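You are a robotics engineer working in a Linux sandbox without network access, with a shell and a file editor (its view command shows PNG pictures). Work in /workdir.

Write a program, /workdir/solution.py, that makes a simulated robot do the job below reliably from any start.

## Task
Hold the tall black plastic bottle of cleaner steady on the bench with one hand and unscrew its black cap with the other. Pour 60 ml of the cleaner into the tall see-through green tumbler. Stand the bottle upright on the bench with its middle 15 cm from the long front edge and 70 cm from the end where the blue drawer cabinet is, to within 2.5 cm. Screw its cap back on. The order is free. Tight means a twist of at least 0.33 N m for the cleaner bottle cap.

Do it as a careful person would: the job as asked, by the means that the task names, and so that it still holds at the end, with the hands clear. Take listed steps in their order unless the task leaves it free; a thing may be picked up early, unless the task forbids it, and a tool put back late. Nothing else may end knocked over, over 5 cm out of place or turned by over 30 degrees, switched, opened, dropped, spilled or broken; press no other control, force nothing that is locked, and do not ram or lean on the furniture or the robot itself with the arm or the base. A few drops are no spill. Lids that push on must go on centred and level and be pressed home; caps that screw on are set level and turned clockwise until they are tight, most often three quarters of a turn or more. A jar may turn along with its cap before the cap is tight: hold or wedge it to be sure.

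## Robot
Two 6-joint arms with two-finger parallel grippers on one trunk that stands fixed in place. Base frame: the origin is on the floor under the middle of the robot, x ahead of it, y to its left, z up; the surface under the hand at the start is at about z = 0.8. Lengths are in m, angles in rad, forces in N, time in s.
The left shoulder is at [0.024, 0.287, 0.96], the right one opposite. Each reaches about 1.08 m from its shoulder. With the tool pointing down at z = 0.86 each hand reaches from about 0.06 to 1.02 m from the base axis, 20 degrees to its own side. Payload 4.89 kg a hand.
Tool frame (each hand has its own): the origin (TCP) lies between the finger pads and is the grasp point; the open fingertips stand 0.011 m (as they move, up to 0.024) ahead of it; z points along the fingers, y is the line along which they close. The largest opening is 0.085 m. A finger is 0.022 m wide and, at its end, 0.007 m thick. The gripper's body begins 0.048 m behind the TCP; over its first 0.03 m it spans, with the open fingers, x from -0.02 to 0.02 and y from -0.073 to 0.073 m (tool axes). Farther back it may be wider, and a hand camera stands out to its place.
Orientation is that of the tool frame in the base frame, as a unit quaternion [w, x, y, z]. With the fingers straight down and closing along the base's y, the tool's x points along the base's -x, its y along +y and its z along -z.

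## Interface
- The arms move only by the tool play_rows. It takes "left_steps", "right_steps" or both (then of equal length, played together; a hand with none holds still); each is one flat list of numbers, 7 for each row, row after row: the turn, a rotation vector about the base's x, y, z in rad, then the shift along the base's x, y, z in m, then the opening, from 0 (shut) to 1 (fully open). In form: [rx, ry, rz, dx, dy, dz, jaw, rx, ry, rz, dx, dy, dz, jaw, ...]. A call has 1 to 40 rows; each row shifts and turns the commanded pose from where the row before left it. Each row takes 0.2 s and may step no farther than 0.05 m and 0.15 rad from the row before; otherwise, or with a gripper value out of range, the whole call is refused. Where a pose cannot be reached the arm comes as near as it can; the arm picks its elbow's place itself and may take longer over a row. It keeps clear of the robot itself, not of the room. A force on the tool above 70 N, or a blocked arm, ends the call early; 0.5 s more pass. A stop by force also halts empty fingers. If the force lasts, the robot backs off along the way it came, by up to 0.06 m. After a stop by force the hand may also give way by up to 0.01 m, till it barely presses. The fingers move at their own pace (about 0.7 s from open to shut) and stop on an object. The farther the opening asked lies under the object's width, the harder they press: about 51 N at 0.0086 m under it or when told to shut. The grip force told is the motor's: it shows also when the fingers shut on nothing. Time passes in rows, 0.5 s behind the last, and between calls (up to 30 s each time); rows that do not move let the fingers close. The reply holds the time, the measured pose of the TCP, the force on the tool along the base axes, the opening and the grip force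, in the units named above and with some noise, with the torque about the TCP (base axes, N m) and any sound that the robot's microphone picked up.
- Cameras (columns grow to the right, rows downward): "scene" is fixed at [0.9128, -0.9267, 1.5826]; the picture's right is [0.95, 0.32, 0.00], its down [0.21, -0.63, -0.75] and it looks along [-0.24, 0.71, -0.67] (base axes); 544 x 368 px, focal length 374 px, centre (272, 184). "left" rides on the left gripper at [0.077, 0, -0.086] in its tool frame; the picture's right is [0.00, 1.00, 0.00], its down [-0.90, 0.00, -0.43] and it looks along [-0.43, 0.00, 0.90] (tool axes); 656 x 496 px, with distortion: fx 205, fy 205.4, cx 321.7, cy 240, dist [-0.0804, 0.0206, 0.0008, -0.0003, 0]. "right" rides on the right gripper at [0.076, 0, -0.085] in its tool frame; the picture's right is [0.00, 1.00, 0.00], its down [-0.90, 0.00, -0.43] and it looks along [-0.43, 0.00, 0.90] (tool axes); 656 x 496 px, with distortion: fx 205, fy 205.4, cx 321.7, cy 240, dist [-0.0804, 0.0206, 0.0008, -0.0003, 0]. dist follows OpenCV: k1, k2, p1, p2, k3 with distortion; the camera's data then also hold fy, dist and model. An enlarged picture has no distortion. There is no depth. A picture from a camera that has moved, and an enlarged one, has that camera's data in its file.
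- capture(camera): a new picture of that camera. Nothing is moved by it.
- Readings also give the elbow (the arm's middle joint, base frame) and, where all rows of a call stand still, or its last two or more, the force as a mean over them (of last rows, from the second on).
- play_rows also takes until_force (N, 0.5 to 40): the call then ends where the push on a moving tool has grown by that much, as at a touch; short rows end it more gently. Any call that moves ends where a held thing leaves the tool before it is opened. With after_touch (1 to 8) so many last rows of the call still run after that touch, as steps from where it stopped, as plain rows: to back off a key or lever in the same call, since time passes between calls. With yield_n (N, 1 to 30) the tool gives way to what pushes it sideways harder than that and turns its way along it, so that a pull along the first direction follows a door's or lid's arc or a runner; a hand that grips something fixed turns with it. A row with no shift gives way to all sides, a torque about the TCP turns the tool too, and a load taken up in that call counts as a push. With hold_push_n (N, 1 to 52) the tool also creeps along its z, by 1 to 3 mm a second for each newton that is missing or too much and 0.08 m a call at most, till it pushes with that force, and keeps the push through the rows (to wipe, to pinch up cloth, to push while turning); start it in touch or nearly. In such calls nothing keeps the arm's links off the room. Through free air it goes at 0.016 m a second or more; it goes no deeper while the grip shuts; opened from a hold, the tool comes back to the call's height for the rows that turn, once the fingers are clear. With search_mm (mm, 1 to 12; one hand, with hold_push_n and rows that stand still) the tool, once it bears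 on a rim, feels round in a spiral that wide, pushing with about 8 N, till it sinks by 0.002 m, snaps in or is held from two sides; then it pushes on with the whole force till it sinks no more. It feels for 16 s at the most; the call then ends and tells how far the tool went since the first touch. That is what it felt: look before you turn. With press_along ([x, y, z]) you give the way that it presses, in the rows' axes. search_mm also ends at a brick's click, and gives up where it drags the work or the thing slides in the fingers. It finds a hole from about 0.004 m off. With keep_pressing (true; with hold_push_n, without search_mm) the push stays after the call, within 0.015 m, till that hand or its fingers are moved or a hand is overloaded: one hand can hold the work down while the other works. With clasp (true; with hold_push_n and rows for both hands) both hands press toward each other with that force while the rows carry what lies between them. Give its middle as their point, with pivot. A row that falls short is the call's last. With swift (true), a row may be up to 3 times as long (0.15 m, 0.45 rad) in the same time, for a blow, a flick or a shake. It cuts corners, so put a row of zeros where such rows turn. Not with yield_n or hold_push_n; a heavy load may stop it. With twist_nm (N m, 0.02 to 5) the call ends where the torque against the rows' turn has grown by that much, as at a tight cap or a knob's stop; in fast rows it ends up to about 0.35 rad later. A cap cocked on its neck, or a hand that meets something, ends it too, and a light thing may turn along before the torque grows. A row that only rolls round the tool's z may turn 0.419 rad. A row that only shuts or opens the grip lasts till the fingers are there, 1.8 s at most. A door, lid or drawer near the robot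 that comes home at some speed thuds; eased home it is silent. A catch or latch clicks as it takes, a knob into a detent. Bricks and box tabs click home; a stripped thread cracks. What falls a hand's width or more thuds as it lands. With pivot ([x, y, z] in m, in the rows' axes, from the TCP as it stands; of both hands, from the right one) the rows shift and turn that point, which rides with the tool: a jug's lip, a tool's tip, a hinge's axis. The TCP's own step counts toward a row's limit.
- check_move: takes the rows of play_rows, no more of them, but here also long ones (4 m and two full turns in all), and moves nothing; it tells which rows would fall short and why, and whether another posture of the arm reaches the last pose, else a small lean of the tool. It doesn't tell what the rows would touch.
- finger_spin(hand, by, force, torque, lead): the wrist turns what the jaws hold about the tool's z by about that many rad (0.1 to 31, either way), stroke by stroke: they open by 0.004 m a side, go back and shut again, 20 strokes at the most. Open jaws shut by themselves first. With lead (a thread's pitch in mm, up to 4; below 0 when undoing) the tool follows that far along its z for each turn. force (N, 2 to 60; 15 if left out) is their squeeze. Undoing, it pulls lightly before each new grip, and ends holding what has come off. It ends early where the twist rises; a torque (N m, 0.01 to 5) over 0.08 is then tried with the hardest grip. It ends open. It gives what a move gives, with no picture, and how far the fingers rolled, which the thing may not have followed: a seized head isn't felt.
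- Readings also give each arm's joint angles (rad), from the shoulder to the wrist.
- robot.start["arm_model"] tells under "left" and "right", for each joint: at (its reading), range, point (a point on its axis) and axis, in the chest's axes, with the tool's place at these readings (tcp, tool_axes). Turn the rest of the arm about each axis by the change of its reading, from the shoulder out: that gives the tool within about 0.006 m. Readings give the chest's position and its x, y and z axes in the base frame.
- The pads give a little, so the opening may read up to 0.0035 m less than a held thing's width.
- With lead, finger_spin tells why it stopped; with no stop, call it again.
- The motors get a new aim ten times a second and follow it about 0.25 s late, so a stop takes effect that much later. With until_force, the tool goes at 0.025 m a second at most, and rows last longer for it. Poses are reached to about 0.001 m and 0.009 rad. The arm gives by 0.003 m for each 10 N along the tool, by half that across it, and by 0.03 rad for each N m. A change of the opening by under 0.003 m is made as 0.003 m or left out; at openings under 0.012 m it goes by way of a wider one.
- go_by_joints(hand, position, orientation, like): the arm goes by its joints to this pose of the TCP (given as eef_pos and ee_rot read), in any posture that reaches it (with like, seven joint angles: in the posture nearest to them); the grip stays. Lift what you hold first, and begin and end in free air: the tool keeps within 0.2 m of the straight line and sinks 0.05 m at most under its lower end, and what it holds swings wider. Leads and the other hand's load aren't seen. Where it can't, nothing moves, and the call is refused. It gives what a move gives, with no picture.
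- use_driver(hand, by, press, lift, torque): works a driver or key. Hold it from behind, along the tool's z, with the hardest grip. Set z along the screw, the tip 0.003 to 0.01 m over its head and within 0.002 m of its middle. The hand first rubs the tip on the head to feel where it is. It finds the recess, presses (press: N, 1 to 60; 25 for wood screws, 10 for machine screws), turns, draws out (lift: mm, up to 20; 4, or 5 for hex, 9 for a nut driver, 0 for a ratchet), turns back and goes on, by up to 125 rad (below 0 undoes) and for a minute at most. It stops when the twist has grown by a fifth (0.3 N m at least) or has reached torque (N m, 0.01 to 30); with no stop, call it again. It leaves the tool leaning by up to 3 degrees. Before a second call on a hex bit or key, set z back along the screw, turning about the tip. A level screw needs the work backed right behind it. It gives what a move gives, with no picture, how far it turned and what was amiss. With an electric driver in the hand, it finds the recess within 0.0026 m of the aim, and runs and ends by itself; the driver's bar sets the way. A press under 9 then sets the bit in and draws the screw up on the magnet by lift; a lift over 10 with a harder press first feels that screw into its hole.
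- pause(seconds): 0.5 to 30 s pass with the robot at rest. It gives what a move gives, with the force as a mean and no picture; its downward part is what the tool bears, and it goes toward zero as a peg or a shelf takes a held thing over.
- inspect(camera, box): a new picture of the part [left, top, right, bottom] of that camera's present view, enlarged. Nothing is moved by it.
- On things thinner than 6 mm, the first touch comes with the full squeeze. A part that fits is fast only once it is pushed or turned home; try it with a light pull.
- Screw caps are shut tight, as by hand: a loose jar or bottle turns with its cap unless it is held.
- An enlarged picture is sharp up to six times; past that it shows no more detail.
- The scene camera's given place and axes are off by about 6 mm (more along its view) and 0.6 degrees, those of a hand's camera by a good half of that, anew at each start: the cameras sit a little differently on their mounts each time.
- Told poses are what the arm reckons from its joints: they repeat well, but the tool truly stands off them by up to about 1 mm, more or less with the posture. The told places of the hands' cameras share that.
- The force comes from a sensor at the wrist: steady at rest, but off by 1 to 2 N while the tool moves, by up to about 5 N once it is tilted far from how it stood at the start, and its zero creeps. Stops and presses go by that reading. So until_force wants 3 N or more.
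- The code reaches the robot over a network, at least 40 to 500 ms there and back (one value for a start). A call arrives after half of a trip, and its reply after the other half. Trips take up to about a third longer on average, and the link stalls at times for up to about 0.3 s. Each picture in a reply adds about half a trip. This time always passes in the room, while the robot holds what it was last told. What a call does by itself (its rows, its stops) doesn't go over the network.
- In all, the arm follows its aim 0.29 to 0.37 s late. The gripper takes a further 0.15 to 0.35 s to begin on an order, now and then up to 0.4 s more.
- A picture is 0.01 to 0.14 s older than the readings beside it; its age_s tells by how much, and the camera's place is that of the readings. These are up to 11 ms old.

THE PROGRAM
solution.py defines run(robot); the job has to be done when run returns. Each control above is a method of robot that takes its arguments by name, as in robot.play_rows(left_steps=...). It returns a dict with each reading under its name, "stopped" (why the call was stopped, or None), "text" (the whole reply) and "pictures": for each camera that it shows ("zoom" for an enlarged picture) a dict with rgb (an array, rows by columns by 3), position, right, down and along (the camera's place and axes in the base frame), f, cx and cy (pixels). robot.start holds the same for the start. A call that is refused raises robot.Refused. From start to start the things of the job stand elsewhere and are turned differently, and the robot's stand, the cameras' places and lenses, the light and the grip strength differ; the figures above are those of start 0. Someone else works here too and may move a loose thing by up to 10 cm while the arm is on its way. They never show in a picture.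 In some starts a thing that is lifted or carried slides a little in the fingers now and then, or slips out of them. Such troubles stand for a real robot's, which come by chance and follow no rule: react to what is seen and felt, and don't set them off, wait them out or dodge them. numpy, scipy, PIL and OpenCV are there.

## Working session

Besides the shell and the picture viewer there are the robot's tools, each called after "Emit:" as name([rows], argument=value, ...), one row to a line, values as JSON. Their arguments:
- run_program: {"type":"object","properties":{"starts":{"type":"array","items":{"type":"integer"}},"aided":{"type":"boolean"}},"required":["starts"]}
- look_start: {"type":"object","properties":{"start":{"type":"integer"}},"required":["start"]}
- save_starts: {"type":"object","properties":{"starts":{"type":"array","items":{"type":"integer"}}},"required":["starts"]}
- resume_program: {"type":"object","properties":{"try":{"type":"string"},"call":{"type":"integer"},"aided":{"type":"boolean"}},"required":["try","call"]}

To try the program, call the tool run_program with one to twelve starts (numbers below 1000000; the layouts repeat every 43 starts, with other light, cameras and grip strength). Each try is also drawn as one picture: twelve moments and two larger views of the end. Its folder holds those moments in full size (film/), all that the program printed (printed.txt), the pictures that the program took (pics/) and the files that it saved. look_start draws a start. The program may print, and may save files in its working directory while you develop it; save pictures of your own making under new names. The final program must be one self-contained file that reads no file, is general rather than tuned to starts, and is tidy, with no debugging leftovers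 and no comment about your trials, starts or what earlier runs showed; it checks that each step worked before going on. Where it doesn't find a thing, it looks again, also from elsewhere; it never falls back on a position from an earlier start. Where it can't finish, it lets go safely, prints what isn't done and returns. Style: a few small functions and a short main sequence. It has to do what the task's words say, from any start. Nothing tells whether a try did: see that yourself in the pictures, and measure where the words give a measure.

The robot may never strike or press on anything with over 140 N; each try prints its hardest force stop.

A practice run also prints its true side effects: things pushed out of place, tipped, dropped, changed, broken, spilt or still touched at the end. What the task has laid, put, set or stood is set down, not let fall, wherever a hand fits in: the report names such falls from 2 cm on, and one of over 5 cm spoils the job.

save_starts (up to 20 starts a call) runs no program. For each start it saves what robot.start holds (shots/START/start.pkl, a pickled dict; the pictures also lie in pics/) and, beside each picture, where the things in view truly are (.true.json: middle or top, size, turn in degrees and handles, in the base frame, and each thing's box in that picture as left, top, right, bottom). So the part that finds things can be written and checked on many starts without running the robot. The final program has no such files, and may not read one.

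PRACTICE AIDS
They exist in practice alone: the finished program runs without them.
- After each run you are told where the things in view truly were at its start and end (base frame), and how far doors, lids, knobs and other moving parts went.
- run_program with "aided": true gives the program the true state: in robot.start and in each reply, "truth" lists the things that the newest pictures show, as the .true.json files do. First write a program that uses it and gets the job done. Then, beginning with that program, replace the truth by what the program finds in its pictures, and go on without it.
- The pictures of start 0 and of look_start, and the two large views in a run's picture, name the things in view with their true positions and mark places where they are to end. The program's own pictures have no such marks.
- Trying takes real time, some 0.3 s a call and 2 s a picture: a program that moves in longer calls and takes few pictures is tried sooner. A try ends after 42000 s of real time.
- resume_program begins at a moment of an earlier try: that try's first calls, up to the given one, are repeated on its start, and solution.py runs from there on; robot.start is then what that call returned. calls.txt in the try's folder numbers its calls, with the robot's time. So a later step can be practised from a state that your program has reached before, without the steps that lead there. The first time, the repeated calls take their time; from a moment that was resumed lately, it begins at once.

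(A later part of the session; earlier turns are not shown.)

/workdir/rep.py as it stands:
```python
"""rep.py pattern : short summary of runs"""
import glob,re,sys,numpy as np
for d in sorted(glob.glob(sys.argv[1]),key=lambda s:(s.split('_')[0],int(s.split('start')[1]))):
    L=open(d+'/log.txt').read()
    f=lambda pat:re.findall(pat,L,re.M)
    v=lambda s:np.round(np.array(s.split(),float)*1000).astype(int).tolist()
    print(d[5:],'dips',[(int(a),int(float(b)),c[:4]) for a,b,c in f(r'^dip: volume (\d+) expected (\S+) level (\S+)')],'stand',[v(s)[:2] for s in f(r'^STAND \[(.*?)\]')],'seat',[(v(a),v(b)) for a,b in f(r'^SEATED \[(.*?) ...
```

Emit:
run_program(starts=[26,27,28,29,30,31,32,33,34,35,36,37], aided=false)

```text
start 26: the program ran to its end; ended at 329 s after 163 calls; force stops 0; side effects: none; picture: runs/029_start26/film.png
truly, at the start (base frame, m): cleaner bottle middle [0.474, -0.005, 0.882], turned -35.0 degrees; rinse tumbler middle [0.847, 0.118, 0.846], turned -90.0 degrees; front bench strip top [0.43, -0.05, 0.8], turned -90.0 degrees; spout cap middle [0.818, -0.365, 0.931], turned -90.0 degrees; cleaner bottle cap middle [0.474, -0.005, 0.962], turned -35.0 degrees; wooden clay tool middle [0.724, -0.199, 0.805], turned -94.0 degrees; sculpting spatula middle [0.739, -0.228, 0.802], turned -84.0 degrees; pliers handle middle [0.754, -0.248, 0.806], turned to -0.0 degrees (shut 0.0, open 28.0); wash bottle middle [0.855, -0.365, 0.885], turned -90.0 degrees; steel pick middle [0.731, -0.217, 0.803], turned -85.0 degrees; pliers middle [0.747, -0.264, 0.805], turned -73.0 degrees; soft side of the wash bottle middle [0.855, -0.402, 0.866], slid to -0.0 (shut 0.0, open 0.005); small cleaning brush middle [0.674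, -0.117, 0.803], turned -51.0 degrees; big cleaning brush middle [0.689, -0.13, 0.804], turned -4.0 degrees; unsanded toy head middle [0.85, -0.505, 0.89], turned -80.0 degrees; paper scrap middle [0.792, -0.186, 0.801], its own corners [[0.781, -0.173, 0.8], [0.781, -0.196, 0.801], [0.805, -0.198, 0.801], [0.799, -0.182, 0.8]], 100% lying open
truly, at the end (base frame, m): cleaner bottle middle [0.44, -0.147, 0.882], turned -35.0 degrees; rinse tumbler middle [0.847, 0.118, 0.846], turned -90.0 degrees; front bench strip top [0.43, -0.05, 0.8], turned -90.0 degrees; cleaner bottle cap middle [0.44, -0.147, 0.962], turned -34.0 degrees; airbrush handle middle [0.657, 0.024, 0.806], turned -6.0 degrees; big cleaning brush middle [0.689, -0.13, 0.804], turned -4.0 degrees; small cleaning brush middle [0.674, -0.117, 0.803], turned -51.0 degrees; airbrush body middle [0.706, 0.003, 0.808], turned 101.0 degrees; small plastic cup middle [0.717, -0.052, 0.816], turned -90.0 degrees; air valve middle [0.686, 0.069, 0.806], turned 51.0 degrees; paper towel middle [0.725, -0.032, 0.803], its own corners [[0.6, 0.106, 0.8], [0.597, -0.148, 0.8], [0.849, -0.177, 0.8], [0.844, 0.09, 0.833]], 100% lying open; wooden clay tool middle [0.724, -0.199, 0.805], turned -94.0 degrees; needle guide middle [0.729, 0.061, 0.803], turned -174.0 degrees; blue paintbrush middle [0.739, -0.136, 0.803], turned -58.0 degrees; steel pick middle [0.731, -0.217, 0.803], turned -85.0 degrees; sculpting spatula middle [0.739, -0.228, 0.802], turned -84.0 degrees
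truly, parts that move: pliers handle turns from 0 (shut) to 28 (open) degrees: -0 at the start, -0 to -0 on the way, -0 at the end; soft side of the wash bottle slides from 0 (shut) to 5 (open) mm: -0 at the start, -0 to -0 on the way, -0 at the end; turntable plate turns from 0 (shut) to 360 (open) degrees: 0 at the start, 0 to 0 on the way, 0 at the end; regulator knob turns from 0 (shut) to 280 (open) degrees: 0 at the start, 0 to 0 on the way, 0 at the end; drain lever turns from 0 (shut) to 90 (open) degrees: -0 at the start, -0 to -0 on the way, -0 at the end; spray trigger slides from 0 (shut) to 3 (open) mm: -0 at the start, -0 to -0 on the way, -0 at the end; compressor power key slides from 0 (shut) to 2 (open) mm: -0 at the start, -0 to -0 on the way, -0 at the end
dip: volume 184 expected 30.0 level 35.219259871301944
dip: volume 156 expected 24.3 level 55.830909475431476
dip: volume 129 expected 3.7 level 62.90754928823538
Poured 63 ml.
Done.

start 27: the program ran to its end; ended at 347 s after 163 calls; force stops 0; side effects: none; picture: runs/029_start27/film.png
truly, at the start (base frame, m): cleaner bottle middle [0.498, -0.048, 0.882], turned 179.0 degrees; rinse tumbler middle [0.847, 0.068, 0.846], turned -90.0 degrees; front bench strip top [0.43, -0.1, 0.8], turned -90.0 degrees; cleaner bottle cap middle [0.498, -0.048, 0.962], turned 179.0 degrees; needle case middle [0.734, 0.094, 0.808], turned 69.0 degrees; green paint jar cap middle [0.847, 0.136, 0.872], turned -15.0 degrees; big cleaning brush middle [0.689, -0.18, 0.804], turned -4.0 degrees; small cleaning brush middle [0.674, -0.167, 0.803], turned -51.0 degrees; air valve middle [0.686, 0.019, 0.806], turned 51.0 degrees; wooden clay tool middle [0.724, -0.249, 0.805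], turned -94.0 degrees; blue paint bottle cap middle [0.865, 0.245, 0.865], turned -90.0 degrees; steel pick middle [0.731, -0.267, 0.803], turned -85.0 degrees; sculpting spatula middle [0.739, -0.278, 0.802], turned -84.0 degrees; spray trigger middle [0.725, 0.5, 0.897], slid to -0.0 (shut 0.0, open 0.003); airbrush handle middle [0.657, -0.026, 0.806], turned -6.0 degrees; spring guide middle [0.706, 0.002, 0.805], turned 9.0 degrees
truly, at the end (base frame, m): cleaner bottle middle [0.436, -0.196, 0.882], turned -178.0 degrees; rinse tumbler middle [0.847, 0.068, 0.846], turned -90.0 degrees; front bench strip top [0.43, -0.1, 0.8], turned -90.0 degrees; cleaner bottle cap middle [0.436, -0.196, 0.962], turned -179.0 degrees; airbrush handle middle [0.657, -0.026, 0.806], turned -6.0 degrees; big cleaning brush middle [0.689, -0.18, 0.804], turned -4.0 degrees; small cleaning brush middle [0.674, -0.167, 0.803], turned -51.0 degrees; airbrush body middle [0.706, -0.047, 0.808], turned 101.0 degrees; air valve middle [0.686, 0.019, 0.806], turned 51.0 degrees; small plastic cup middle [0.717, -0.102, 0.816], turned -90.0 degrees; spring guide middle [0.706, 0.002, 0.805], turned 9.0 degrees; paper towel middle [0.725, -0.082, 0.803], its own corners [[0.6, 0.056, 0.8], [0.597, -0.198, 0.8], [0.849, -0.227, 0.8], [0.844, 0.04, 0.833]], 100% lying open; wooden clay tool middle [0.724, -0.249, 0.805], turned -94.0 degrees; needle guide middle [0.729, 0.011, 0.803], turned -174.0 degrees; blue paintbrush middle [0.739, -0.186, 0.803], turned -58.0 degrees; steel pick middle [0.731, -0.267, 0.803], turned -85.0 degrees
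truly, parts that move: spray trigger slides from 0 (shut) to 3 (open) mm: -0 at the start, -0 to -0 on the way, -0 at the end; turntable plate turns from 0 (shut) to 360 (open) degrees: 0 at the start, 0 to 0 on the way, 0 at the end; regulator knob turns from 0 (shut) to 280 (open) degrees: 0 at the start, 0 to 0 on the way, 0 at the end; drain lever turns from 0 (shut) to 90 (open) degrees: -0 at the start, -0 to -0 on the way, -0 at the end; compressor power key slides from 0 (shut) to 2 (open) mm: -0 at the start, -0 to -0 on the way, -0 at the end; pliers handle turns from 0 (shut) to 28 (open) degrees: -0 at the start, -0 to -0 on the way, -0 at the end
dip: volume 233 expected 30.0 level 33.11029963319171
dip: volume 204 expected 26.4 level 56.36582225900067
dip: volume 176 expected 3.1 level 62.077368930259176
Poured 62 ml.
Done.

start 28: the program ran to its end; ended at 404 s after 159 calls; force stops 0; side effects: none; picture: runs/029_start28/film.png
truly, at the start (base frame, m): cleaner bottle middle [0.48, -0.064, 0.882], turned 55.0 degrees; rinse tumbler middle [0.897, 0.069, 0.846], turned -90.0 degrees; front bench strip top [0.48, -0.1, 0.8], turned -90.0 degrees; cleaner bottle cap middle [0.48, -0.064, 0.962], turned 55.0 degrees
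truly, at the end (base frame, m): cleaner bottle middle [0.485, -0.199, 0.882], turned 51.0 degrees; rinse tumbler middle [0.897, 0.069, 0.846], turned -90.0 degrees; front bench strip top [0.48, -0.1, 0.8], turned -90.0 degrees; cleaner bottle cap middle [0.485, -0.199, 0.962], turned 57.0 degrees; airbrush handle middle [0.707, -0.026, 0.806], turned -6.0 degrees; big cleaning brush middle [0.739, -0.18, 0.804], turned -4.0 degrees; airbrush body middle [0.756, -0.047, 0.808], turned 101.0 degrees; small plastic cup middle [0.767, -0.102, 0.816], turned -90.0 degrees; air valve middle [0.736, 0.019, 0.806], turned 51.0 degrees; paper towel middle [0.775, -0.081, 0.803], its own corners [[0.65, 0.056, 0.8], [0.647, -0.198, 0.8], [0.899, -0.227, 0.8], [0.894, 0.04, 0.833]], 100% lying open; wooden clay tool middle [0.774, -0.249, 0.805], turned -94.0 degrees; needle guide middle [0.779, 0.011, 0.803], turned -174.0 degrees; blue paintbrush middle [0.789, -0.186, 0.803], turned -58.0 degrees; steel pick middle [0.781, -0.267, 0.803], turned -85.0 degrees; sculpting spatula middle [0.789, -0.277, 0.802], turned -84.0 degrees; needle case middle [0.784, 0.095, 0.808], turned 69.0 degrees
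truly, parts that move: turntable plate turns from 0 (shut) to 360 (open) degrees: 0 at the start, 0 to 0 on the way, 0 at the end; spray trigger slides from 0 (shut) to 3 (open) mm: -0 at the start, -0 to -0 on the way, -0 at the end; regulator knob turns from 0 (shut) to 280 (open) degrees: 0 at the start, 0 to 0 on the way, 0 at the end; drain lever turns from 0 (shut) to 90 (open) degrees: -0 at the start, -0 to -0 on the way, -0 at the end; compressor power key slides from 0 (shut) to 2 (open) mm: -0 at the start, -0 to -0 on the way, -0 at the end; pliers handle turns from 0 (shut) to 28 (open) degrees: -0 at the start, -0 to -0 on the way, -0 at the end
dip: volume 239 expected 30.0 level 28.079041625616714
dip: volume 208 expected 31.4 level 58.521152591887095
Poured 59 ml.
Done.

start 29: the program ran to its end; ended at 315 s after 150 calls; force stops 0; side effects: none; picture: runs/029_start29/film.png
truly, at the start (base frame, m): cleaner bottle middle [0.542, 0.003, 0.882], turned -90.0 degrees; rinse tumbler middle [0.897, 0.118, 0.846], turned -90.0 degrees; front bench strip top [0.48, -0.05, 0.8], turned -90.0 degrees; cleaner bottle cap middle [0.542, 0.003, 0.962], turned -90.0 degrees
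truly, at the end (base frame, m): cleaner bottle middle [0.489, -0.148, 0.882], turned -93.0 degrees; rinse tumbler middle [0.897, 0.118, 0.846], turned -90.0 degrees; front bench strip top [0.48, -0.05, 0.8], turned -90.0 degrees; cleaner bottle cap middle [0.489, -0.148, 0.962], turned -91.0 degrees; airbrush handle middle [0.707, 0.024, 0.806], turned -6.0 degrees; big cleaning brush middle [0.739, -0.13, 0.804], turned -4.0 degrees; airbrush body middle [0.756, 0.003, 0.808], turned 101.0 degrees; small plastic cup middle [0.767, -0.052, 0.816], turned -90.0 degrees; air valve middle [0.736, 0.069, 0.806], turned 51.0 degrees; paper towel middle [0.775, -0.032, 0.803], its own corners [[0.65, 0.106, 0.8], [0.647, -0.148, 0.8], [0.899, -0.177, 0.8], [0.894, 0.09, 0.833]], 100% lying open; wooden clay tool middle [0.774, -0.199, 0.805], turned -94.0 degrees; needle guide middle [0.779, 0.061, 0.803], turned -174.0 degrees; blue paintbrush middle [0.789, -0.136, 0.803], turned -58.0 degrees; steel pick middle [0.781, -0.217, 0.803], turned -85.0 degrees; sculpting spatula middle [0.789, -0.228, 0.802], turned -84.0 degrees; needle case middle [0.784, 0.144, 0.808], turned 69.0 degrees
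truly, parts that move: turntable plate turns from 0 (shut) to 360 (open) degrees: 0 at the start, 0 to 0 on the way, 0 at the end; pliers handle turns from 0 (shut) to 28 (open) degrees: -0 at the start, -0 to -0 on the way, -0 at the end; regulator knob turns from 0 (shut) to 280 (open) degrees: 0 at the start, 0 to 0 on the way, 0 at the end; drain lever turns from 0 (shut) to 90 (open) degrees: -0 at the start, -0 to -0 on the way, -0 at the end; spray trigger slides from 0 (shut) to 3 (open) mm: -0 at the start, -0 to -0 on the way, -0 at the end; compressor power key slides from 0 (shut) to 2 (open) mm: -0 at the start, -0 to -0 on the way, -0 at the end
dip: volume 204 expected 30.0 level 33.34316548944833
dip: volume 175 expected 26.2 level 60.15417756049097
Poured 60 ml.
Done.

start 30: the program ran to its end; ended at 315 s after 151 calls; force stops 0; side effects: none; picture: runs/029_start30/film.png
truly, at the start (base frame, m): cleaner bottle middle [0.504, -0.102, 0.882], turned 132.0 degrees; rinse tumbler middle [0.847, 0.018, 0.846], turned -90.0 degrees; front bench strip top [0.43, -0.15, 0.8], turned -90.0 degrees; cleaner bottle cap middle [0.504, -0.102, 0.962], turned 132.0 degrees; spout cap middle [0.818, -0.465, 0.931], turned -90.0 degrees; wooden clay tool middle [0.724, -0.299, 0.805], turned -94.0 degrees; sculpting spatula middle [0.739, -0.328, 0.802], turned -84.0 degrees; steel pick middle [0.731, -0.317, 0.803], turned -85.0 degrees; airbrush handle middle [0.657, -0.076, 0.806], turned -6.0 degrees; pliers handle middle [0.754, -0.348, 0.806], turned to -0.0 degrees (shut 0.0, open 28.0); air valve middle [0.686, -0.031, 0.806], turned 51.0 degrees; pliers middle [0.747, -0.364, 0.805], turned -73.0 degrees; small cleaning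 brush middle [0.674, -0.217, 0.803], turned -51.0 degrees; big cleaning brush middle [0.689, -0.23, 0.804], turned -4.0 degrees; needle case middle [0.734, 0.044, 0.808], turned 69.0 degrees; spring guide middle [0.706, -0.048, 0.805], turned 9.0 degrees
truly, at the end (base frame, m): cleaner bottle middle [0.432, -0.252, 0.882], turned 126.0 degrees; rinse tumbler middle [0.847, 0.018, 0.846], turned -90.0 degrees; front bench strip top [0.43, -0.15, 0.8], turned -90.0 degrees; cleaner bottle cap middle [0.432, -0.252, 0.962], turned 129.0 degrees; airbrush handle middle [0.657, -0.076, 0.806], turned -6.0 degrees; big cleaning brush middle [0.689, -0.23, 0.804], turned -4.0 degrees; small cleaning brush middle [0.674, -0.217, 0.803], turned -51.0 degrees; airbrush body middle [0.706, -0.097, 0.808], turned 101.0 degrees; small plastic cup middle [0.717, -0.152, 0.816], turned -90.0 degrees; air valve middle [0.686, -0.031, 0.806], turned 51.0 degrees; spring guide middle [0.706, -0.048, 0.805], turned 9.0 degrees; paper towel middle [0.725, -0.132, 0.803], its own corners [[0.6, 0.006, 0.8], [0.597, -0.248, 0.8], [0.849, -0.277, 0.8], [0.844, -0.01, 0.833]], 100% lying open; wooden clay tool middle [0.724, -0.299, 0.805], turned -94.0 degrees; needle guide middle [0.729, -0.039, 0.803], turned -174.0 degrees; blue paintbrush middle [0.739, -0.236, 0.803], turned -58.0 degrees; steel pick middle [0.731, -0.317, 0.803], turned -85.0 degrees
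truly, parts that move: pliers handle turns from 0 (shut) to 28 (open) degrees: -0 at the start, -0 to -0 on the way, -0 at the end; turntable plate turns from 0 (shut) to 360 (open) degrees: 0 at the start, 0 to 0 on the way, 0 at the end; spray trigger slides from 0 (shut) to 3 (open) mm: -0 at the start, -0 to -0 on the way, -0 at the end; regulator knob turns from 0 (shut) to 280 (open) degrees: 0 at the start, 0 to 0 on the way, 0 at the end; drain lever turns from 0 (shut) to 90 (open) degrees: -0 at the start, -0 to -0 on the way, -0 at the end; compressor power key slides from 0 (shut) to 2 (open) mm: -0 at the start, -0 to -0 on the way, -0 at the end
dip: volume 232 expected 30.0 level 45.45791319991907
dip: volume 209 expected 14.0 level 59.88101987119905
Poured 60 ml.
Done.

start 31: the program ran to its end; ended at 469 s after 159 calls; force stops 0; side effects: none; picture: runs/029_start31/film.png
truly, at the start (base frame, m): cleaner bottle middle [0.534, -0.085, 0.882], turned -41.0 degrees; rinse tumbler middle [0.897, 0.018, 0.846], turned -90.0 degrees; front bench strip top [0.48, -0.15, 0.8], turned -90.0 degrees; cleaner bottle cap middle [0.534, -0.085, 0.962], turned -41.0 degrees
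truly, at the end (base frame, m): cleaner bottle middle [0.478, -0.245, 0.882], turned -55.0 degrees; rinse tumbler middle [0.897, 0.018, 0.846], turned -90.0 degrees; front bench strip top [0.48, -0.15, 0.8], turned -90.0 degrees; airbrush handle middle [0.707, -0.076, 0.806], turned -6.0 degrees; big cleaning brush middle [0.739, -0.23, 0.804], turned -4.0 degrees; airbrush body middle [0.756, -0.097, 0.808], turned 101.0 degrees; air valve middle [0.736, -0.031, 0.806], turned 51.0 degrees; small plastic cup middle [0.767, -0.152, 0.816], turned -90.0 degrees; paper towel middle [0.775, -0.132, 0.803], its own corners [[0.65, 0.006, 0.8], [0.647, -0.248, 0.8], [0.899, -0.277, 0.8], [0.894, -0.01, 0.833]], 100% lying open; wooden clay tool middle [0.774, -0.299, 0.805], turned -94.0 degrees; needle guide middle [0.779, -0.039, 0.803], turned -174.0 degrees; blue paintbrush middle [0.789, -0.236, 0.803], turned -58.0 degrees; steel pick middle [0.781, -0.317, 0.803], turned -85.0 degrees; sculpting spatula middle [0.789, -0.328, 0.802], turned -84.0 degrees; airbrush needle middle [0.82, -0.081, 0.801], turned 4.0 degrees; needle case middle [0.784, 0.044, 0.808], turned 69.0 degrees
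truly, parts that move: turntable plate turns from 0 (shut) to 360 (open) degrees: 0 at the start, 0 to 0 on the way, 0 at the end; spray trigger slides from 0 (shut) to 3 (open) mm: -0 at the start, -0 to -0 on the way, -0 at the end; regulator knob turns from 0 (shut) to 280 (open) degrees: 0 at the start, 0 to 0 on the way, 0 at the end; drain lever turns from 0 (shut) to 90 (open) degrees: -0 at the start, -0 to -0 on the way, -0 at the end; compressor power key slides from 0 (shut) to 2 (open) mm: -0 at the start, -0 to -0 on the way, -0 at the end; pliers handle turns from 0 (shut) to 28 (open) degrees: -0 at the start, -0 to -0 on the way, -0 at the end
dip: volume 243 expected 30.0 level 21.069785673442535
dip: volume 208 expected 38.4 level 57.440347009979156
Poured 57 ml.
Trouble: the cap does not come off.
Not done, or not seen to be done: standing the bottle at its place, screwing the cap on.

start 32: the program ran to its end; ended at 182 s after 97 calls; force stops 0; side effects: none; picture: runs/029_start32/film.png
truly, at the start (base frame, m): cleaner bottle middle [0.605, -0.007, 0.882], turned 43.0 degrees; rinse tumbler middle [0.947, 0.119, 0.846], turned -90.0 degrees; front bench strip top [0.53, -0.05, 0.8], turned -90.0 degrees; cleaner bottle cap middle [0.605, -0.007, 0.962], turned 43.0 degrees
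truly, at the end (base frame, m): cleaner bottle middle [0.536, -0.147, 0.882], turned 44.0 degrees; rinse tumbler middle [0.947, 0.119, 0.846], turned -90.0 degrees; front bench strip top [0.53, -0.05, 0.8], turned -90.0 degrees; cleaner bottle cap middle [0.551, -0.317, 0.806], turned -150.0 degrees; airbrush handle middle [0.757, 0.024, 0.806], turned -6.0 degrees; big cleaning brush middle [0.789, -0.13, 0.804], turned -4.0 degrees; small cleaning brush middle [0.774, -0.117, 0.803], turned -51.0 degrees; airbrush body middle [0.806, 0.003, 0.808], turned 101.0 degrees; small plastic cup middle [0.817, -0.052, 0.816], turned -90.0 degrees; air valve middle [0.786, 0.069, 0.806], turned 51.0 degrees; spring guide middle [0.806, 0.053, 0.805], turned 9.0 degrees; paper towel middle [0.825, -0.031, 0.803], its own corners [[0.7, 0.106, 0.8], [0.697, -0.148, 0.8], [0.949, -0.177, 0.8], [0.944, 0.09, 0.833]], 100% lying open; chuck nut middle [0.814, 0.075, 0.804], turned 179.0 degrees; wooden clay tool middle [0.824, -0.199, 0.805], turned -94.0 degrees; needle guide middle [0.829, 0.061, 0.803], turned -174.0 degrees; needle spring middle [0.842, 0.053, 0.803], turned 8.0 degrees
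truly, parts that move: turntable plate turns from 0 (shut) to 360 (open) degrees: 0 at the start, 0 to 0 on the way, 0 at the end; pliers handle turns from 0 (shut) to 28 (open) degrees: -0 at the start, -0 to -0 on the way, -0 at the end; regulator knob turns from 0 (shut) to 280 (open) degrees: 0 at the start, 0 to 0 on the way, 0 at the end; spray trigger slides from 0 (shut) to 3 (open) mm: -0 at the start, -0 to -0 on the way, -0 at the end
Trouble: the right hand lost its hold.
Not done, or not seen to be done: unscrewing the cap, pouring 60 ml, standing the bottle at its place, screwing the cap on.

start 33: the program ran to its end; ended at 355 s after 151 calls; force stops 0; side effects: none; picture: runs/029_start33/film.png
truly, at the start (base frame, m): cleaner bottle middle [0.505, -0.006, 0.882], turned 131.0 degrees; rinse tumbler middle [0.897, 0.118, 0.846], turned -90.0 degrees; front bench strip top [0.48, -0.05, 0.8], turned -90.0 degrees; spout cap middle [0.868, -0.365, 0.931], turned -90.0 degrees; spray trigger middle [0.775, 0.55, 0.897], slid to -0.0 (shut 0.0, open 0.003); cleaner bottle cap middle [0.505, -0.006, 0.962], turned 131.0 degrees; whole airbrush middle [0.765, 0.55, 0.877], turned -90.0 degrees; wash bottle middle [0.905, -0.365, 0.885], turned -90.0 degrees; pliers handle middle [0.804, -0.248, 0.806], turned to -0.0 degrees (shut 0.0, open 28.0); sculpting spatula middle [0.789, -0.228, 0.802], turned -84.0 degrees; wooden clay tool middle [0.774, -0.199, 0.805], turned -94.0 degrees; pliers middle [0.797, -0.264, 0.805], turned -73.0 degrees; steel pick middle [0.781, -0.217, 0.803], turned -85.0 degrees; soft side of the wash bottle middle [0.905, -0.402, 0.866], slid to -0.0 (shut 0.0, open 0.005); needle case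 middle [0.784, 0.144, 0.808], turned 69.0 degrees; blue paint bottle cap middle [0.915, 0.295, 0.865], turned -90.0 degrees
truly, at the end (base frame, m): cleaner bottle middle [0.488, -0.154, 0.882], turned 128.0 degrees; rinse tumbler middle [0.897, 0.118, 0.846], turned -90.0 degrees; front bench strip top [0.48, -0.05, 0.8], turned -90.0 degrees; cleaner bottle cap middle [0.488, -0.154, 0.962], turned 133.0 degrees; airbrush handle middle [0.707, 0.024, 0.806], turned -6.0 degrees; big cleaning brush middle [0.739, -0.13, 0.804], turned -4.0 degrees; small cleaning brush middle [0.724, -0.117, 0.803], turned -51.0 degrees; airbrush body middle [0.756, 0.003, 0.808], turned 101.0 degrees; small plastic cup middle [0.767, -0.052, 0.816], turned -90.0 degrees; air valve middle [0.736, 0.069, 0.806], turned 51.0 degrees; paper towel middle [0.775, -0.032, 0.803], its own corners [[0.65, 0.106, 0.8], [0.647, -0.148, 0.8], [0.899, -0.177, 0.8], [0.894, 0.09, 0.833]], 100% lying open; spring guide middle [0.756, 0.052, 0.805], turned 9.0 degrees; wooden clay tool middle [0.774, -0.199, 0.805], turned -94.0 degrees; needle guide middle [0.779, 0.061, 0.803], turned -174.0 degrees; blue paintbrush middle [0.789, -0.136, 0.803], turned -58.0 degrees; steel pick middle [0.781, -0.217, 0.803], turned -85.0 degrees
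truly, parts that move: spray trigger slides from 0 (shut) to 3 (open) mm: -0 at the start, -0 to -0 on the way, -0 at the end; pliers handle turns from 0 (shut) to 28 (open) degrees: -0 at the start, -0 to -0 on the way, -0 at the end; soft side of the wash bottle slides from 0 (shut) to 5 (open) mm: -0 at the start, -0 to -0 on the way, -0 at the end; turntable plate turns from 0 (shut) to 360 (open) degrees: 0 at the start, 0 to 0 on the way, 0 at the end; regulator knob turns from 0 (shut) to 280 (open) degrees: 0 at the start, 0 to 0 on the way, 0 at the end; drain lever turns from 0 (shut) to 90 (open) degrees: -0 at the start, -0 to -0 on the way, -0 at the end; compressor power key slides from 0 (shut) to 2 (open) mm: -0 at the start, -0 to -0 on the way, -0 at the end
dip: volume 177 expected 30.0 level 31.720755527556815
dip: volume 147 expected 27.8 level 59.06391641411805
Poured 59 ml.
Done.

start 34: the program ran to its end; ended at 364 s after 167 calls; force stops 0; side effects: none; picture: runs/029_start34/film.png
truly, at the start (base frame, m): cleaner bottle middle [0.621, -0.063, 0.882], turned 172.0 degrees; rinse tumbler middle [0.997, 0.068, 0.846], turned -90.0 degrees; front bench strip top [0.58, -0.1, 0.8], turned -90.0 degrees; cleaner bottle cap middle [0.621, -0.063, 0.962], turned 172.0 degrees
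truly, at the end (base frame, m): cleaner bottle middle [0.581, -0.199, 0.882], turned 158.0 degrees; rinse tumbler middle [0.997, 0.068, 0.846], turned -90.0 degrees; front bench strip top [0.58, -0.1, 0.8], turned -90.0 degrees; cleaner bottle cap middle [0.581, -0.199, 0.962], turned 166.0 degrees; airbrush handle middle [0.807, -0.026, 0.806], turned -6.0 degrees; big cleaning brush middle [0.839, -0.18, 0.804], turned -4.0 degrees; airbrush body middle [0.856, -0.047, 0.808], turned 101.0 degrees; small plastic cup middle [0.867, -0.102, 0.816], turned -90.0 degrees; air valve middle [0.836, 0.019, 0.806], turned 51.0 degrees; paper towel middle [0.875, -0.082, 0.803], its own corners [[0.75, 0.056, 0.8], [0.747, -0.198, 0.8], [0.999, -0.227, 0.8], [0.994, 0.04, 0.833]], 100% lying open; wooden clay tool middle [0.874, -0.249, 0.805], turned -94.0 degrees; needle guide middle [0.879, 0.011, 0.803], turned -174.0 degrees; blue paintbrush middle [0.889, -0.186, 0.803], turned -58.0 degrees; steel pick middle [0.881, -0.267, 0.803], turned -85.0 degrees; sculpting spatula middle [0.889, -0.278, 0.802], turned -84.0 degrees; needle case middle [0.884, 0.094, 0.808], turned 69.0 degrees
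truly, parts that move: turntable plate turns from 0 (shut) to 360 (open) degrees: 0 at the start, 0 to 0 on the way, 0 at the end; spray trigger slides from 0 (shut) to 3 (open) mm: -0 at the start, -0 to -0 on the way, -0 at the end; pliers handle turns from 0 (shut) to 28 (open) degrees: -0 at the start, -0 to -0 on the way, -0 at the end
dip: volume 211 expected 30.0 level None
dip: volume 170 expected 28.0 level 47.73825991171168
dip: volume 145 expected 11.8 level 59.06391641411805
Poured 59 ml.
Done.

start 35: the program ran to its end; ended at 330 s after 151 calls; force stops 0; side effects: none; picture: runs/029_start35/film.png
truly, at the start (base frame, m): cleaner bottle middle [0.553, -0.032, 0.882], turned 49.0 degrees; rinse tumbler middle [0.947, 0.069, 0.846], turned -90.0 degrees; front bench strip top [0.53, -0.1, 0.8], turned -90.0 degrees; cleaner bottle cap middle [0.553, -0.032, 0.962], turned 49.0 degrees
truly, at the end (base frame, m): cleaner bottle middle [0.529, -0.203, 0.882], turned 49.0 degrees; rinse tumbler middle [0.947, 0.069, 0.846], turned -90.0 degrees; front bench strip top [0.53, -0.1, 0.8], turned -90.0 degrees; cleaner bottle cap middle [0.529, -0.203, 0.962], turned 52.0 degrees; airbrush handle middle [0.757, -0.026, 0.806], turned -6.0 degrees; big cleaning brush middle [0.789, -0.18, 0.804], turned -4.0 degrees; airbrush body middle [0.806, -0.047, 0.808], turned 101.0 degrees; small plastic cup middle [0.817, -0.102, 0.816], turned -90.0 degrees; air valve middle [0.786, 0.019, 0.806], turned 51.0 degrees; paper towel middle [0.825, -0.081, 0.802], its own corners [[0.7, 0.056, 0.8], [0.697, -0.198, 0.8], [0.949, -0.227, 0.8], [0.943, 0.04, 0.833]], 100% lying open; wooden clay tool middle [0.824, -0.249, 0.805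], turned -94.0 degrees; needle guide middle [0.829, 0.011, 0.803], turned -174.0 degrees; blue paintbrush middle [0.839, -0.186, 0.803], turned -58.0 degrees; steel pick middle [0.831, -0.267, 0.803], turned -85.0 degrees; sculpting spatula middle [0.839, -0.277, 0.802], turned -84.0 degrees; needle case middle [0.834, 0.095, 0.808], turned 69.0 degrees
truly, parts that move: turntable plate turns from 0 (shut) to 360 (open) degrees: 0 at the start, 0 to 0 on the way, 0 at the end; regulator knob turns from 0 (shut) to 280 (open) degrees: 0 at the start, 0 to 0 on the way, 0 at the end; spray trigger slides from 0 (shut) to 3 (open) mm: -0 at the start, -0 to -0 on the way, -0 at the end; compressor power key slides from 0 (shut) to 2 (open) mm: -0 at the start, -0 to -0 on the way, -0 at the end; pliers handle turns from 0 (shut) to 28 (open) degrees: -0 at the start, -0 to -0 on the way, -0 at the end
dip: volume 211 expected 30.0 level 31.030889125973136
dip: volume 181 expected 28.5 level 57.171127709294716
Poured 57 ml.
Done.

start 36: the program ran to its end; ended at 415 s after 163 calls; force stops 0; side effects: none; picture: runs/029_start36/film.png
truly, at the start (base frame, m): cleaner bottle middle [0.587, 0.089, 0.882], turned -67.0 degrees; rinse tumbler middle [0.947, 0.218, 0.846], turned -90.0 degrees; front bench strip top [0.53, 0.05, 0.8], turned -90.0 degrees; cleaner bottle cap middle [0.587, 0.089, 0.962], turned -67.0 degrees
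truly, at the end (base frame, m): cleaner bottle middle [0.534, -0.048, 0.882], turned -61.0 degrees; rinse tumbler middle [0.947, 0.218, 0.846], turned -90.0 degrees; front bench strip top [0.53, 0.05, 0.8], turned -90.0 degrees; cleaner bottle cap middle [0.534, -0.048, 0.962], turned -70.0 degrees; airbrush handle middle [0.757, 0.124, 0.806], turned -6.0 degrees; big cleaning brush middle [0.789, -0.03, 0.804], turned -4.0 degrees; small cleaning brush middle [0.774, -0.017, 0.803], turned -51.0 degrees; airbrush body middle [0.806, 0.103, 0.808], turned 101.0 degrees; air valve middle [0.786, 0.169, 0.806], turned 51.0 degrees; small plastic cup middle [0.817, 0.048, 0.816], turned -90.0 degrees; paper towel middle [0.825, 0.068, 0.803], its own corners [[0.7, 0.206, 0.8], [0.697, -0.048, 0.8], [0.949, -0.077, 0.8], [0.944, 0.19, 0.833]], 100% lying open; wooden clay tool middle [0.824, -0.099, 0.805], turned -94.0 degrees; needle guide middle [0.829, 0.161, 0.803], turned -174.0 degrees; blue paintbrush middle [0.839, -0.036, 0.803], turned -58.0 degrees; steel pick middle [0.831, -0.117, 0.803], turned -85.0 degrees; sculpting spatula middle [0.839, -0.128, 0.802], turned -84.0 degrees
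truly, parts that move: turntable plate turns from 0 (shut) to 360 (open) degrees: 0 at the start, 0 to 0 on the way, 0 at the end; regulator knob turns from 0 (shut) to 280 (open) degrees: 0 at the start, 0 to 0 on the way, 0 at the end; spray trigger slides from 0 (shut) to 3 (open) mm: -0 at the start, -0 to -0 on the way, -0 at the end; pliers handle turns from 0 (shut) to 28 (open) degrees: -0 at the start, -0 to -0 on the way, -0 at the end
dip: volume 195 expected 30.0 level 27.18299970140622
dip: volume 163 expected 32.3 level 55.29756003598049
dip: volume 129 expected 4.2 level 62.63042461194365
Poured 63 ml.
Done.

start 37: the program ran to its end; ended at 336 s after 150 calls; force stops 0; side effects: none; picture: runs/029_start37/film.png
truly, at the start (base frame, m): cleaner bottle middle [0.465, -0.033, 0.882], turned -166.0 degrees; rinse tumbler middle [0.847, 0.068, 0.846], turned -90.0 degrees; front bench strip top [0.43, -0.1, 0.8], turned -90.0 degrees; cleaner bottle cap middle [0.465, -0.033, 0.962], turned -166.0 degrees; needle case middle [0.734, 0.094, 0.808], turned 69.0 degrees; air valve middle [0.686, 0.019, 0.806], turned 51.0 degrees; airbrush handle middle [0.657, -0.026, 0.806], turned -6.0 degrees; green paint jar cap middle [0.847, 0.136, 0.872], turned -15.0 degrees; needle guide middle [0.729, 0.011, 0.803], turned -174.0 degrees; airbrush body middle [0.706, -0.047, 0.808], turned 101.0 degrees; teal paint bottle cap middle [0.889, 0.111, 0.897], turned -90.0 degrees; blue paint bottle cap middle [0.865, 0.245, 0.865], turned -90.0 degrees; green paint jar middle [0.847, 0.136, 0.837], turned -15.0 degrees
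truly, at the end (base frame, m): cleaner bottle middle [0.433, -0.199, 0.882], turned -166.0 degrees; rinse tumbler middle [0.847, 0.068, 0.846], turned -90.0 degrees; front bench strip top [0.43, -0.1, 0.8], turned -90.0 degrees; cleaner bottle cap middle [0.433, -0.199, 0.962], turned -176.0 degrees; airbrush handle middle [0.657, -0.026, 0.806], turned -6.0 degrees; big cleaning brush middle [0.689, -0.18, 0.804], turned -4.0 degrees; small cleaning brush middle [0.674, -0.167, 0.803], turned -51.0 degrees; airbrush body middle [0.706, -0.047, 0.808], turned 101.0 degrees; small plastic cup middle [0.717, -0.102, 0.816], turned -90.0 degrees; air valve middle [0.686, 0.019, 0.806], turned 51.0 degrees; paper towel middle [0.725, -0.082, 0.803], its own corners [[0.6, 0.056, 0.8], [0.597, -0.198, 0.8], [0.849, -0.227, 0.8], [0.844, 0.04, 0.833]], 100% lying open; wooden clay tool middle [0.724, -0.249, 0.805], turned -94.0 degrees; needle guide middle [0.729, 0.011, 0.803], turned -174.0 degrees; blue paintbrush middle [0.739, -0.186, 0.803], turned -58.0 degrees; steel pick middle [0.731, -0.267, 0.803], turned -85.0 degrees; sculpting spatula middle [0.739, -0.278, 0.802], turned -84.0 degrees
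truly, parts that move: turntable plate turns from 0 (shut) to 360 (open) degrees: 0 at the start, 0 to 0 on the way, 0 at the end; spray trigger slides from 0 (shut) to 3 (open) mm: -0 at the start, -0 to -0 on the way, -0 at the end; regulator knob turns from 0 (shut) to 280 (open) degrees: 0 at the start, 0 to 0 on the way, 0 at the end; drain lever turns from 0 (shut) to 90 (open) degrees: -0 at the start, -0 to -0 on the way, -0 at the end; compressor power key slides from 0 (shut) to 2 (open) mm: -0 at the start, -0 to -0 on the way, -0 at the end; pliers handle turns from 0 (shut) to 28 (open) degrees: -0 at the start, -0 to -0 on the way, -0 at the end
dip: volume 202 expected 30.0 level 31.260481974218617
dip: volume 173 expected 28.2 level 56.90230067455943
Poured 57 ml.
Done.
```

```bash
cd /workdir && python3 rep.py 'runs/029_*'; echo; tail -28 runs/029_start31/log.txt | cut -c1-260; echo; tail -14 runs/029_start32/log.txt | cut -c1-260; tail -22 runs/029_start31/calls.txt;  tail -14 runs/029_start32/calls.txt; grep -h HOLLOW runs/029_*/log.txt
```

```text
029_start26 dips [(184, 30, '35.2'), (156, 24, '55.8'), (129, 3, '62.9')] stand [[0, 2]] seat [([-1, -1, 4], [-1, -1, 1])] spin ['-8.727', '5.952'] minB 0.42300558 9 minNEAR 0.6 []
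029_start27 dips [(233, 30, '33.1'), (204, 26, '56.3'), (176, 3, '62.0')] stand [[-1, 4]] seat [([-2, 0, 3], [-1, 0, 0])] spin ['-8.552', '6.126'] minB 0.35479036 9 minNEAR 0.62 []
029_start28 dips [(239, 30, '28.0'), (208, 31, '58.5')] stand [[-4, 4]] seat [([-6, 2, 10], [2, 2, 1]), ([3, 0, 2], [2, 2, 1])] spin ['-8.378', '6.126'] minB 0.40087703 10 minNEAR 0.61 []
029_start29 dips [(204, 30, '33.3'), (175, 26, '60.1')] stand [[-1, 3]] seat [([0, 1, 3], [1, 0, -1])] spin ['-8.552', '6.126'] minB 0.55048347 9 minNEAR 0.63 []
029_start30 dips [(232, 30, '45.4'), (209, 14, '59.8')] stand [[-4, 0]] seat [([0, 0, 3], [2, 1, 0])] spin ['-8.378', '5.323'] minB 0.47355705 9 minNEAR 0.63 []
029_start31 dips [(243, 30, '21.0'), (208, 38, '57.4')] stand [[-3, 3]] seat [([-5, 3, -2], [8, 5, -3])] spin ['-8.378', '0.209', '-3.054', '-11.519', '-3.84'] minB 0.5254734 9 minNEAR 0.65 ['Trouble: the cap does not come off.', 'Not done, or not seen to be done: standing the bottle at its place, screwing the cap on.']
029_start32 dips [] stand [] seat [] spin ['-8.552'] minB 0.46016324 6 minNEAR 0 ['Trouble: the right hand lost its hold.', 'Not done, or not seen to be done: unscrewing the cap, pouring 60 ml, standing the bottle at its place, screwing the cap on.']
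029_start33 dips [(177, 30, '31.7'), (147, 27, '59.0')] stand [[1, -2]] seat [([0, 0, 4], [0, 0, 0])] spin ['-8.552', '5.219'] minB 0.36441502 9 minNEAR 0.58 []
029_start34 dips [(211, 30, 'None'), (170, 28, '47.7'), (145, 11, '59.0')] stand [[0, 3]] seat [([-2, 1, 4], [1, 0, 0])] spin ['-8.552', '6.126'] minB 0.63437784 9 minNEAR 0.61 []
029_start35 dips [(211, 30, '31.0'), (181, 28, '57.1')] stand [[-6, -2]] seat [([-1, -2, 3], [-1, 0, 0])] spin ['-8.552', '6.126'] minB 0.5667061 9 minNEAR 0.61 []
029_start36 dips [(195, 30, '27.1'), (163, 32, '55.2'), (129, 4, '62.6')] stand [[0, 1]] seat [([0, -2, 5], [-1, 0, 0])] spin ['-8.727', '5.952'] minB 0.4221637 10 minNEAR 0.58 []
029_start37 dips [(202, 30, '31.2'), (173, 28, '56.9')] stand [[-4, 3]] seat [([2, -2, 7], [-1, 0, 8])] spin ['-8.552', '6.144'] minB 0.48181847 9 minNEAR 0.55 []

  [p124 t=216.4 left ]
NEAR [0.8947 0.0162 0.8952] 0.852340042591095
  [p130 t=235.0 left ]
LEVEL 57.440347009979156 0.6400168 [0.8947 0.0162 0.8952] [-0.0001 -0.0002  0.0012]
DIP [np.float64(207.6), [1.3249, 1.4507, 1.5766, 1.5766, 1.5766, 1.5766, 1.5766, 1.5766, 1.5766, 1.5766, 1.5766, 1.5766, 1.5766, 1.5766, 1.5766, 1.5766, 1.5766, 1.5766, 1.5766, 1.5766, 1.5766, 1.4507, 1.3249], np.float64(38.4), np.float64(57.440347009979156)]
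dip: volume 208 expected 38.4 level 57.440347009979156
Poured 57 ml.
  [134 t=254.7 play_rows stopped: stopped in row 4 (left hand): the force on the tool changed by as much as was asked; the commanded pose now lies on the row's line, as far along as the tool got]
  [p138 t=261.6 right ]
BOTTLE [ 0.4788 -0.2479  0.8   ] 0.6652249
  [p141 t=264.1 right ]
BOTTLE [ 0.4788 -0.2479  0.8   ] 0.64388824
STAND [-0.0028  0.0031  0.    ]
  [p145 t=271.8 left ]
NECK [ 0.4768 -0.2505  0.9629] [-0.0019 -0.0026 -0.0021] 0.8073552
  [p146 t=271.8 left ]
HOLLOW [ 0.0076  0.0049 -0.003 ] 0.42980486
SEATED [-0.0053  0.0032 -0.0017] [ 0.0076  0.0049 -0.003 ]
  [150 SOUND ['heard: thud']
  [152 t=312.4 finger_spin stopped: the twist at the wrist rose to the torque asked for]
SPIN the twist at the wrist rose to the torque asked for 0.209 [ 0.4804 -0.2478  0.9776] 0.0391 0.0621
  [153 t=345.8 finger_spin stopped: it turns too hard, or the strokes slip, at about 1.19 N m]
SPIN it turns too hard, or the strokes slip, at about 1.19 N m -3.054 [ 0.4793 -0.2478  0.9788] 0.0384 0.0616
SPIN None -11.519 [ 0.4777 -0.2449  0.9838] 0.04 0.0621
  [155 t=462.1 finger_spin stopped: it turns too hard, or the strokes slip, at about 0.90 N m]
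SPIN it turns too hard, or the strokes slip, at about 0.90 N m -3.84 [ 0.4785 -0.2447  0.9857] 0.0391 0.0616
Trouble: the cap does not come off.
Not done, or not seen to be done: standing the bottle at its place, screwing the cap on.

BOTTLE [ 0.6053 -0.0086  0.8   ] 0.46016324
LOAD right 3.016666666666666 0.3613247231446467
  [76 t=101.9 play_rows stopped: stopped in row 8 (right hand): the force on the tool changed by as much as was asked; the commanded pose now lies on the row's line, as far along as the tool got]
SET [ 0.5373 -0.1453  0.9772] 240.64356099218475
  [p83 t=113.9 right ]
BOTTLE [ 0.5371 -0.1467  0.8   ] 0.527329
  [p86 t=117.8 right ]
BOTTLE [ 0.5371 -0.1467  0.8   ] 0.48700967
  [90 t=165.5 finger_spin stopped: it has come off its thread and is still held]
SPIN it has come off its thread and is still held -8.552 [ 0.5369 -0.1472  0.9867] 0.0324 0.0648
  [93 t=174.2 play_rows stopped: stopped in row 10 (right hand): the held thing left the tool; the commanded pose is now the measured one]
  [93 SOUND ['heard: thud']
Trouble: the right hand lost its hold.
Not done, or not seen to be done: unscrewing the cap, pouring 60 ml, standing the bottle at its place, screwing the cap on.
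138 261.7 s capture
139 262.7 s play_rows
140 264.1 s play_rows
141 264.1 s capture
142 268.0 s play_rows
143 270.2 s play_rows
144 271.8 s play_rows
145 271.9 s inspect
146 272.4 s inspect
147 274.0 s play_rows
148 275.4 s play_rows
149 294.3 s play_rows
150 296.9 s play_rows
151 298.3 s play_rows
152 312.4 s finger_spin
153 345.8 s finger_spin
154 418.2 s finger_spin
155 462.1 s finger_spin
156 463.6 s play_rows
157 465.6 s play_rows
158 466.9 s play_rows
159 468.9 s play_rows
84 116.3 s play_rows
85 117.8 s play_rows
86 118.1 s capture
87 122.2 s play_rows
88 123.9 s play_rows
89 126.8 s play_rows
90 165.5 s finger_spin
91 167.0 s play_rows
92 171.1 s play_rows
93 174.2 s play_rows
94 176.1 s play_rows
95 178.2 s play_rows
96 179.7 s play_rows
97 181.8 s play_rows
HOLLOW [-0.0008 -0.0006  0.001 ] 0.8301313
HOLLOW [-0.0008 -0.0005  0.    ] 0.9174377
HOLLOW [0.0025 0.0016 0.001 ] 0.66348445
HOLLOW [0.0025 0.0016 0.001 ] 0.647032
HOLLOW [ 0.0008  0.0005 -0.001 ] 0.9267222
HOLLOW [0.0017 0.0011 0.    ] 0.91711485
HOLLOW [ 0.0076  0.0049 -0.003 ] 0.42980486
HOLLOW [0. 0. 0.] 0.95273775
HOLLOW [0.0008 0.0005 0.    ] 0.88358706
HOLLOW [-0.0008 -0.0005 -0.    ] 0.85906786
HOLLOW [-0.0008 -0.0005  0.    ] 0.9586704
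HOLLOW [-0.0008 -0.0005  0.008 ] 0.43603858
```

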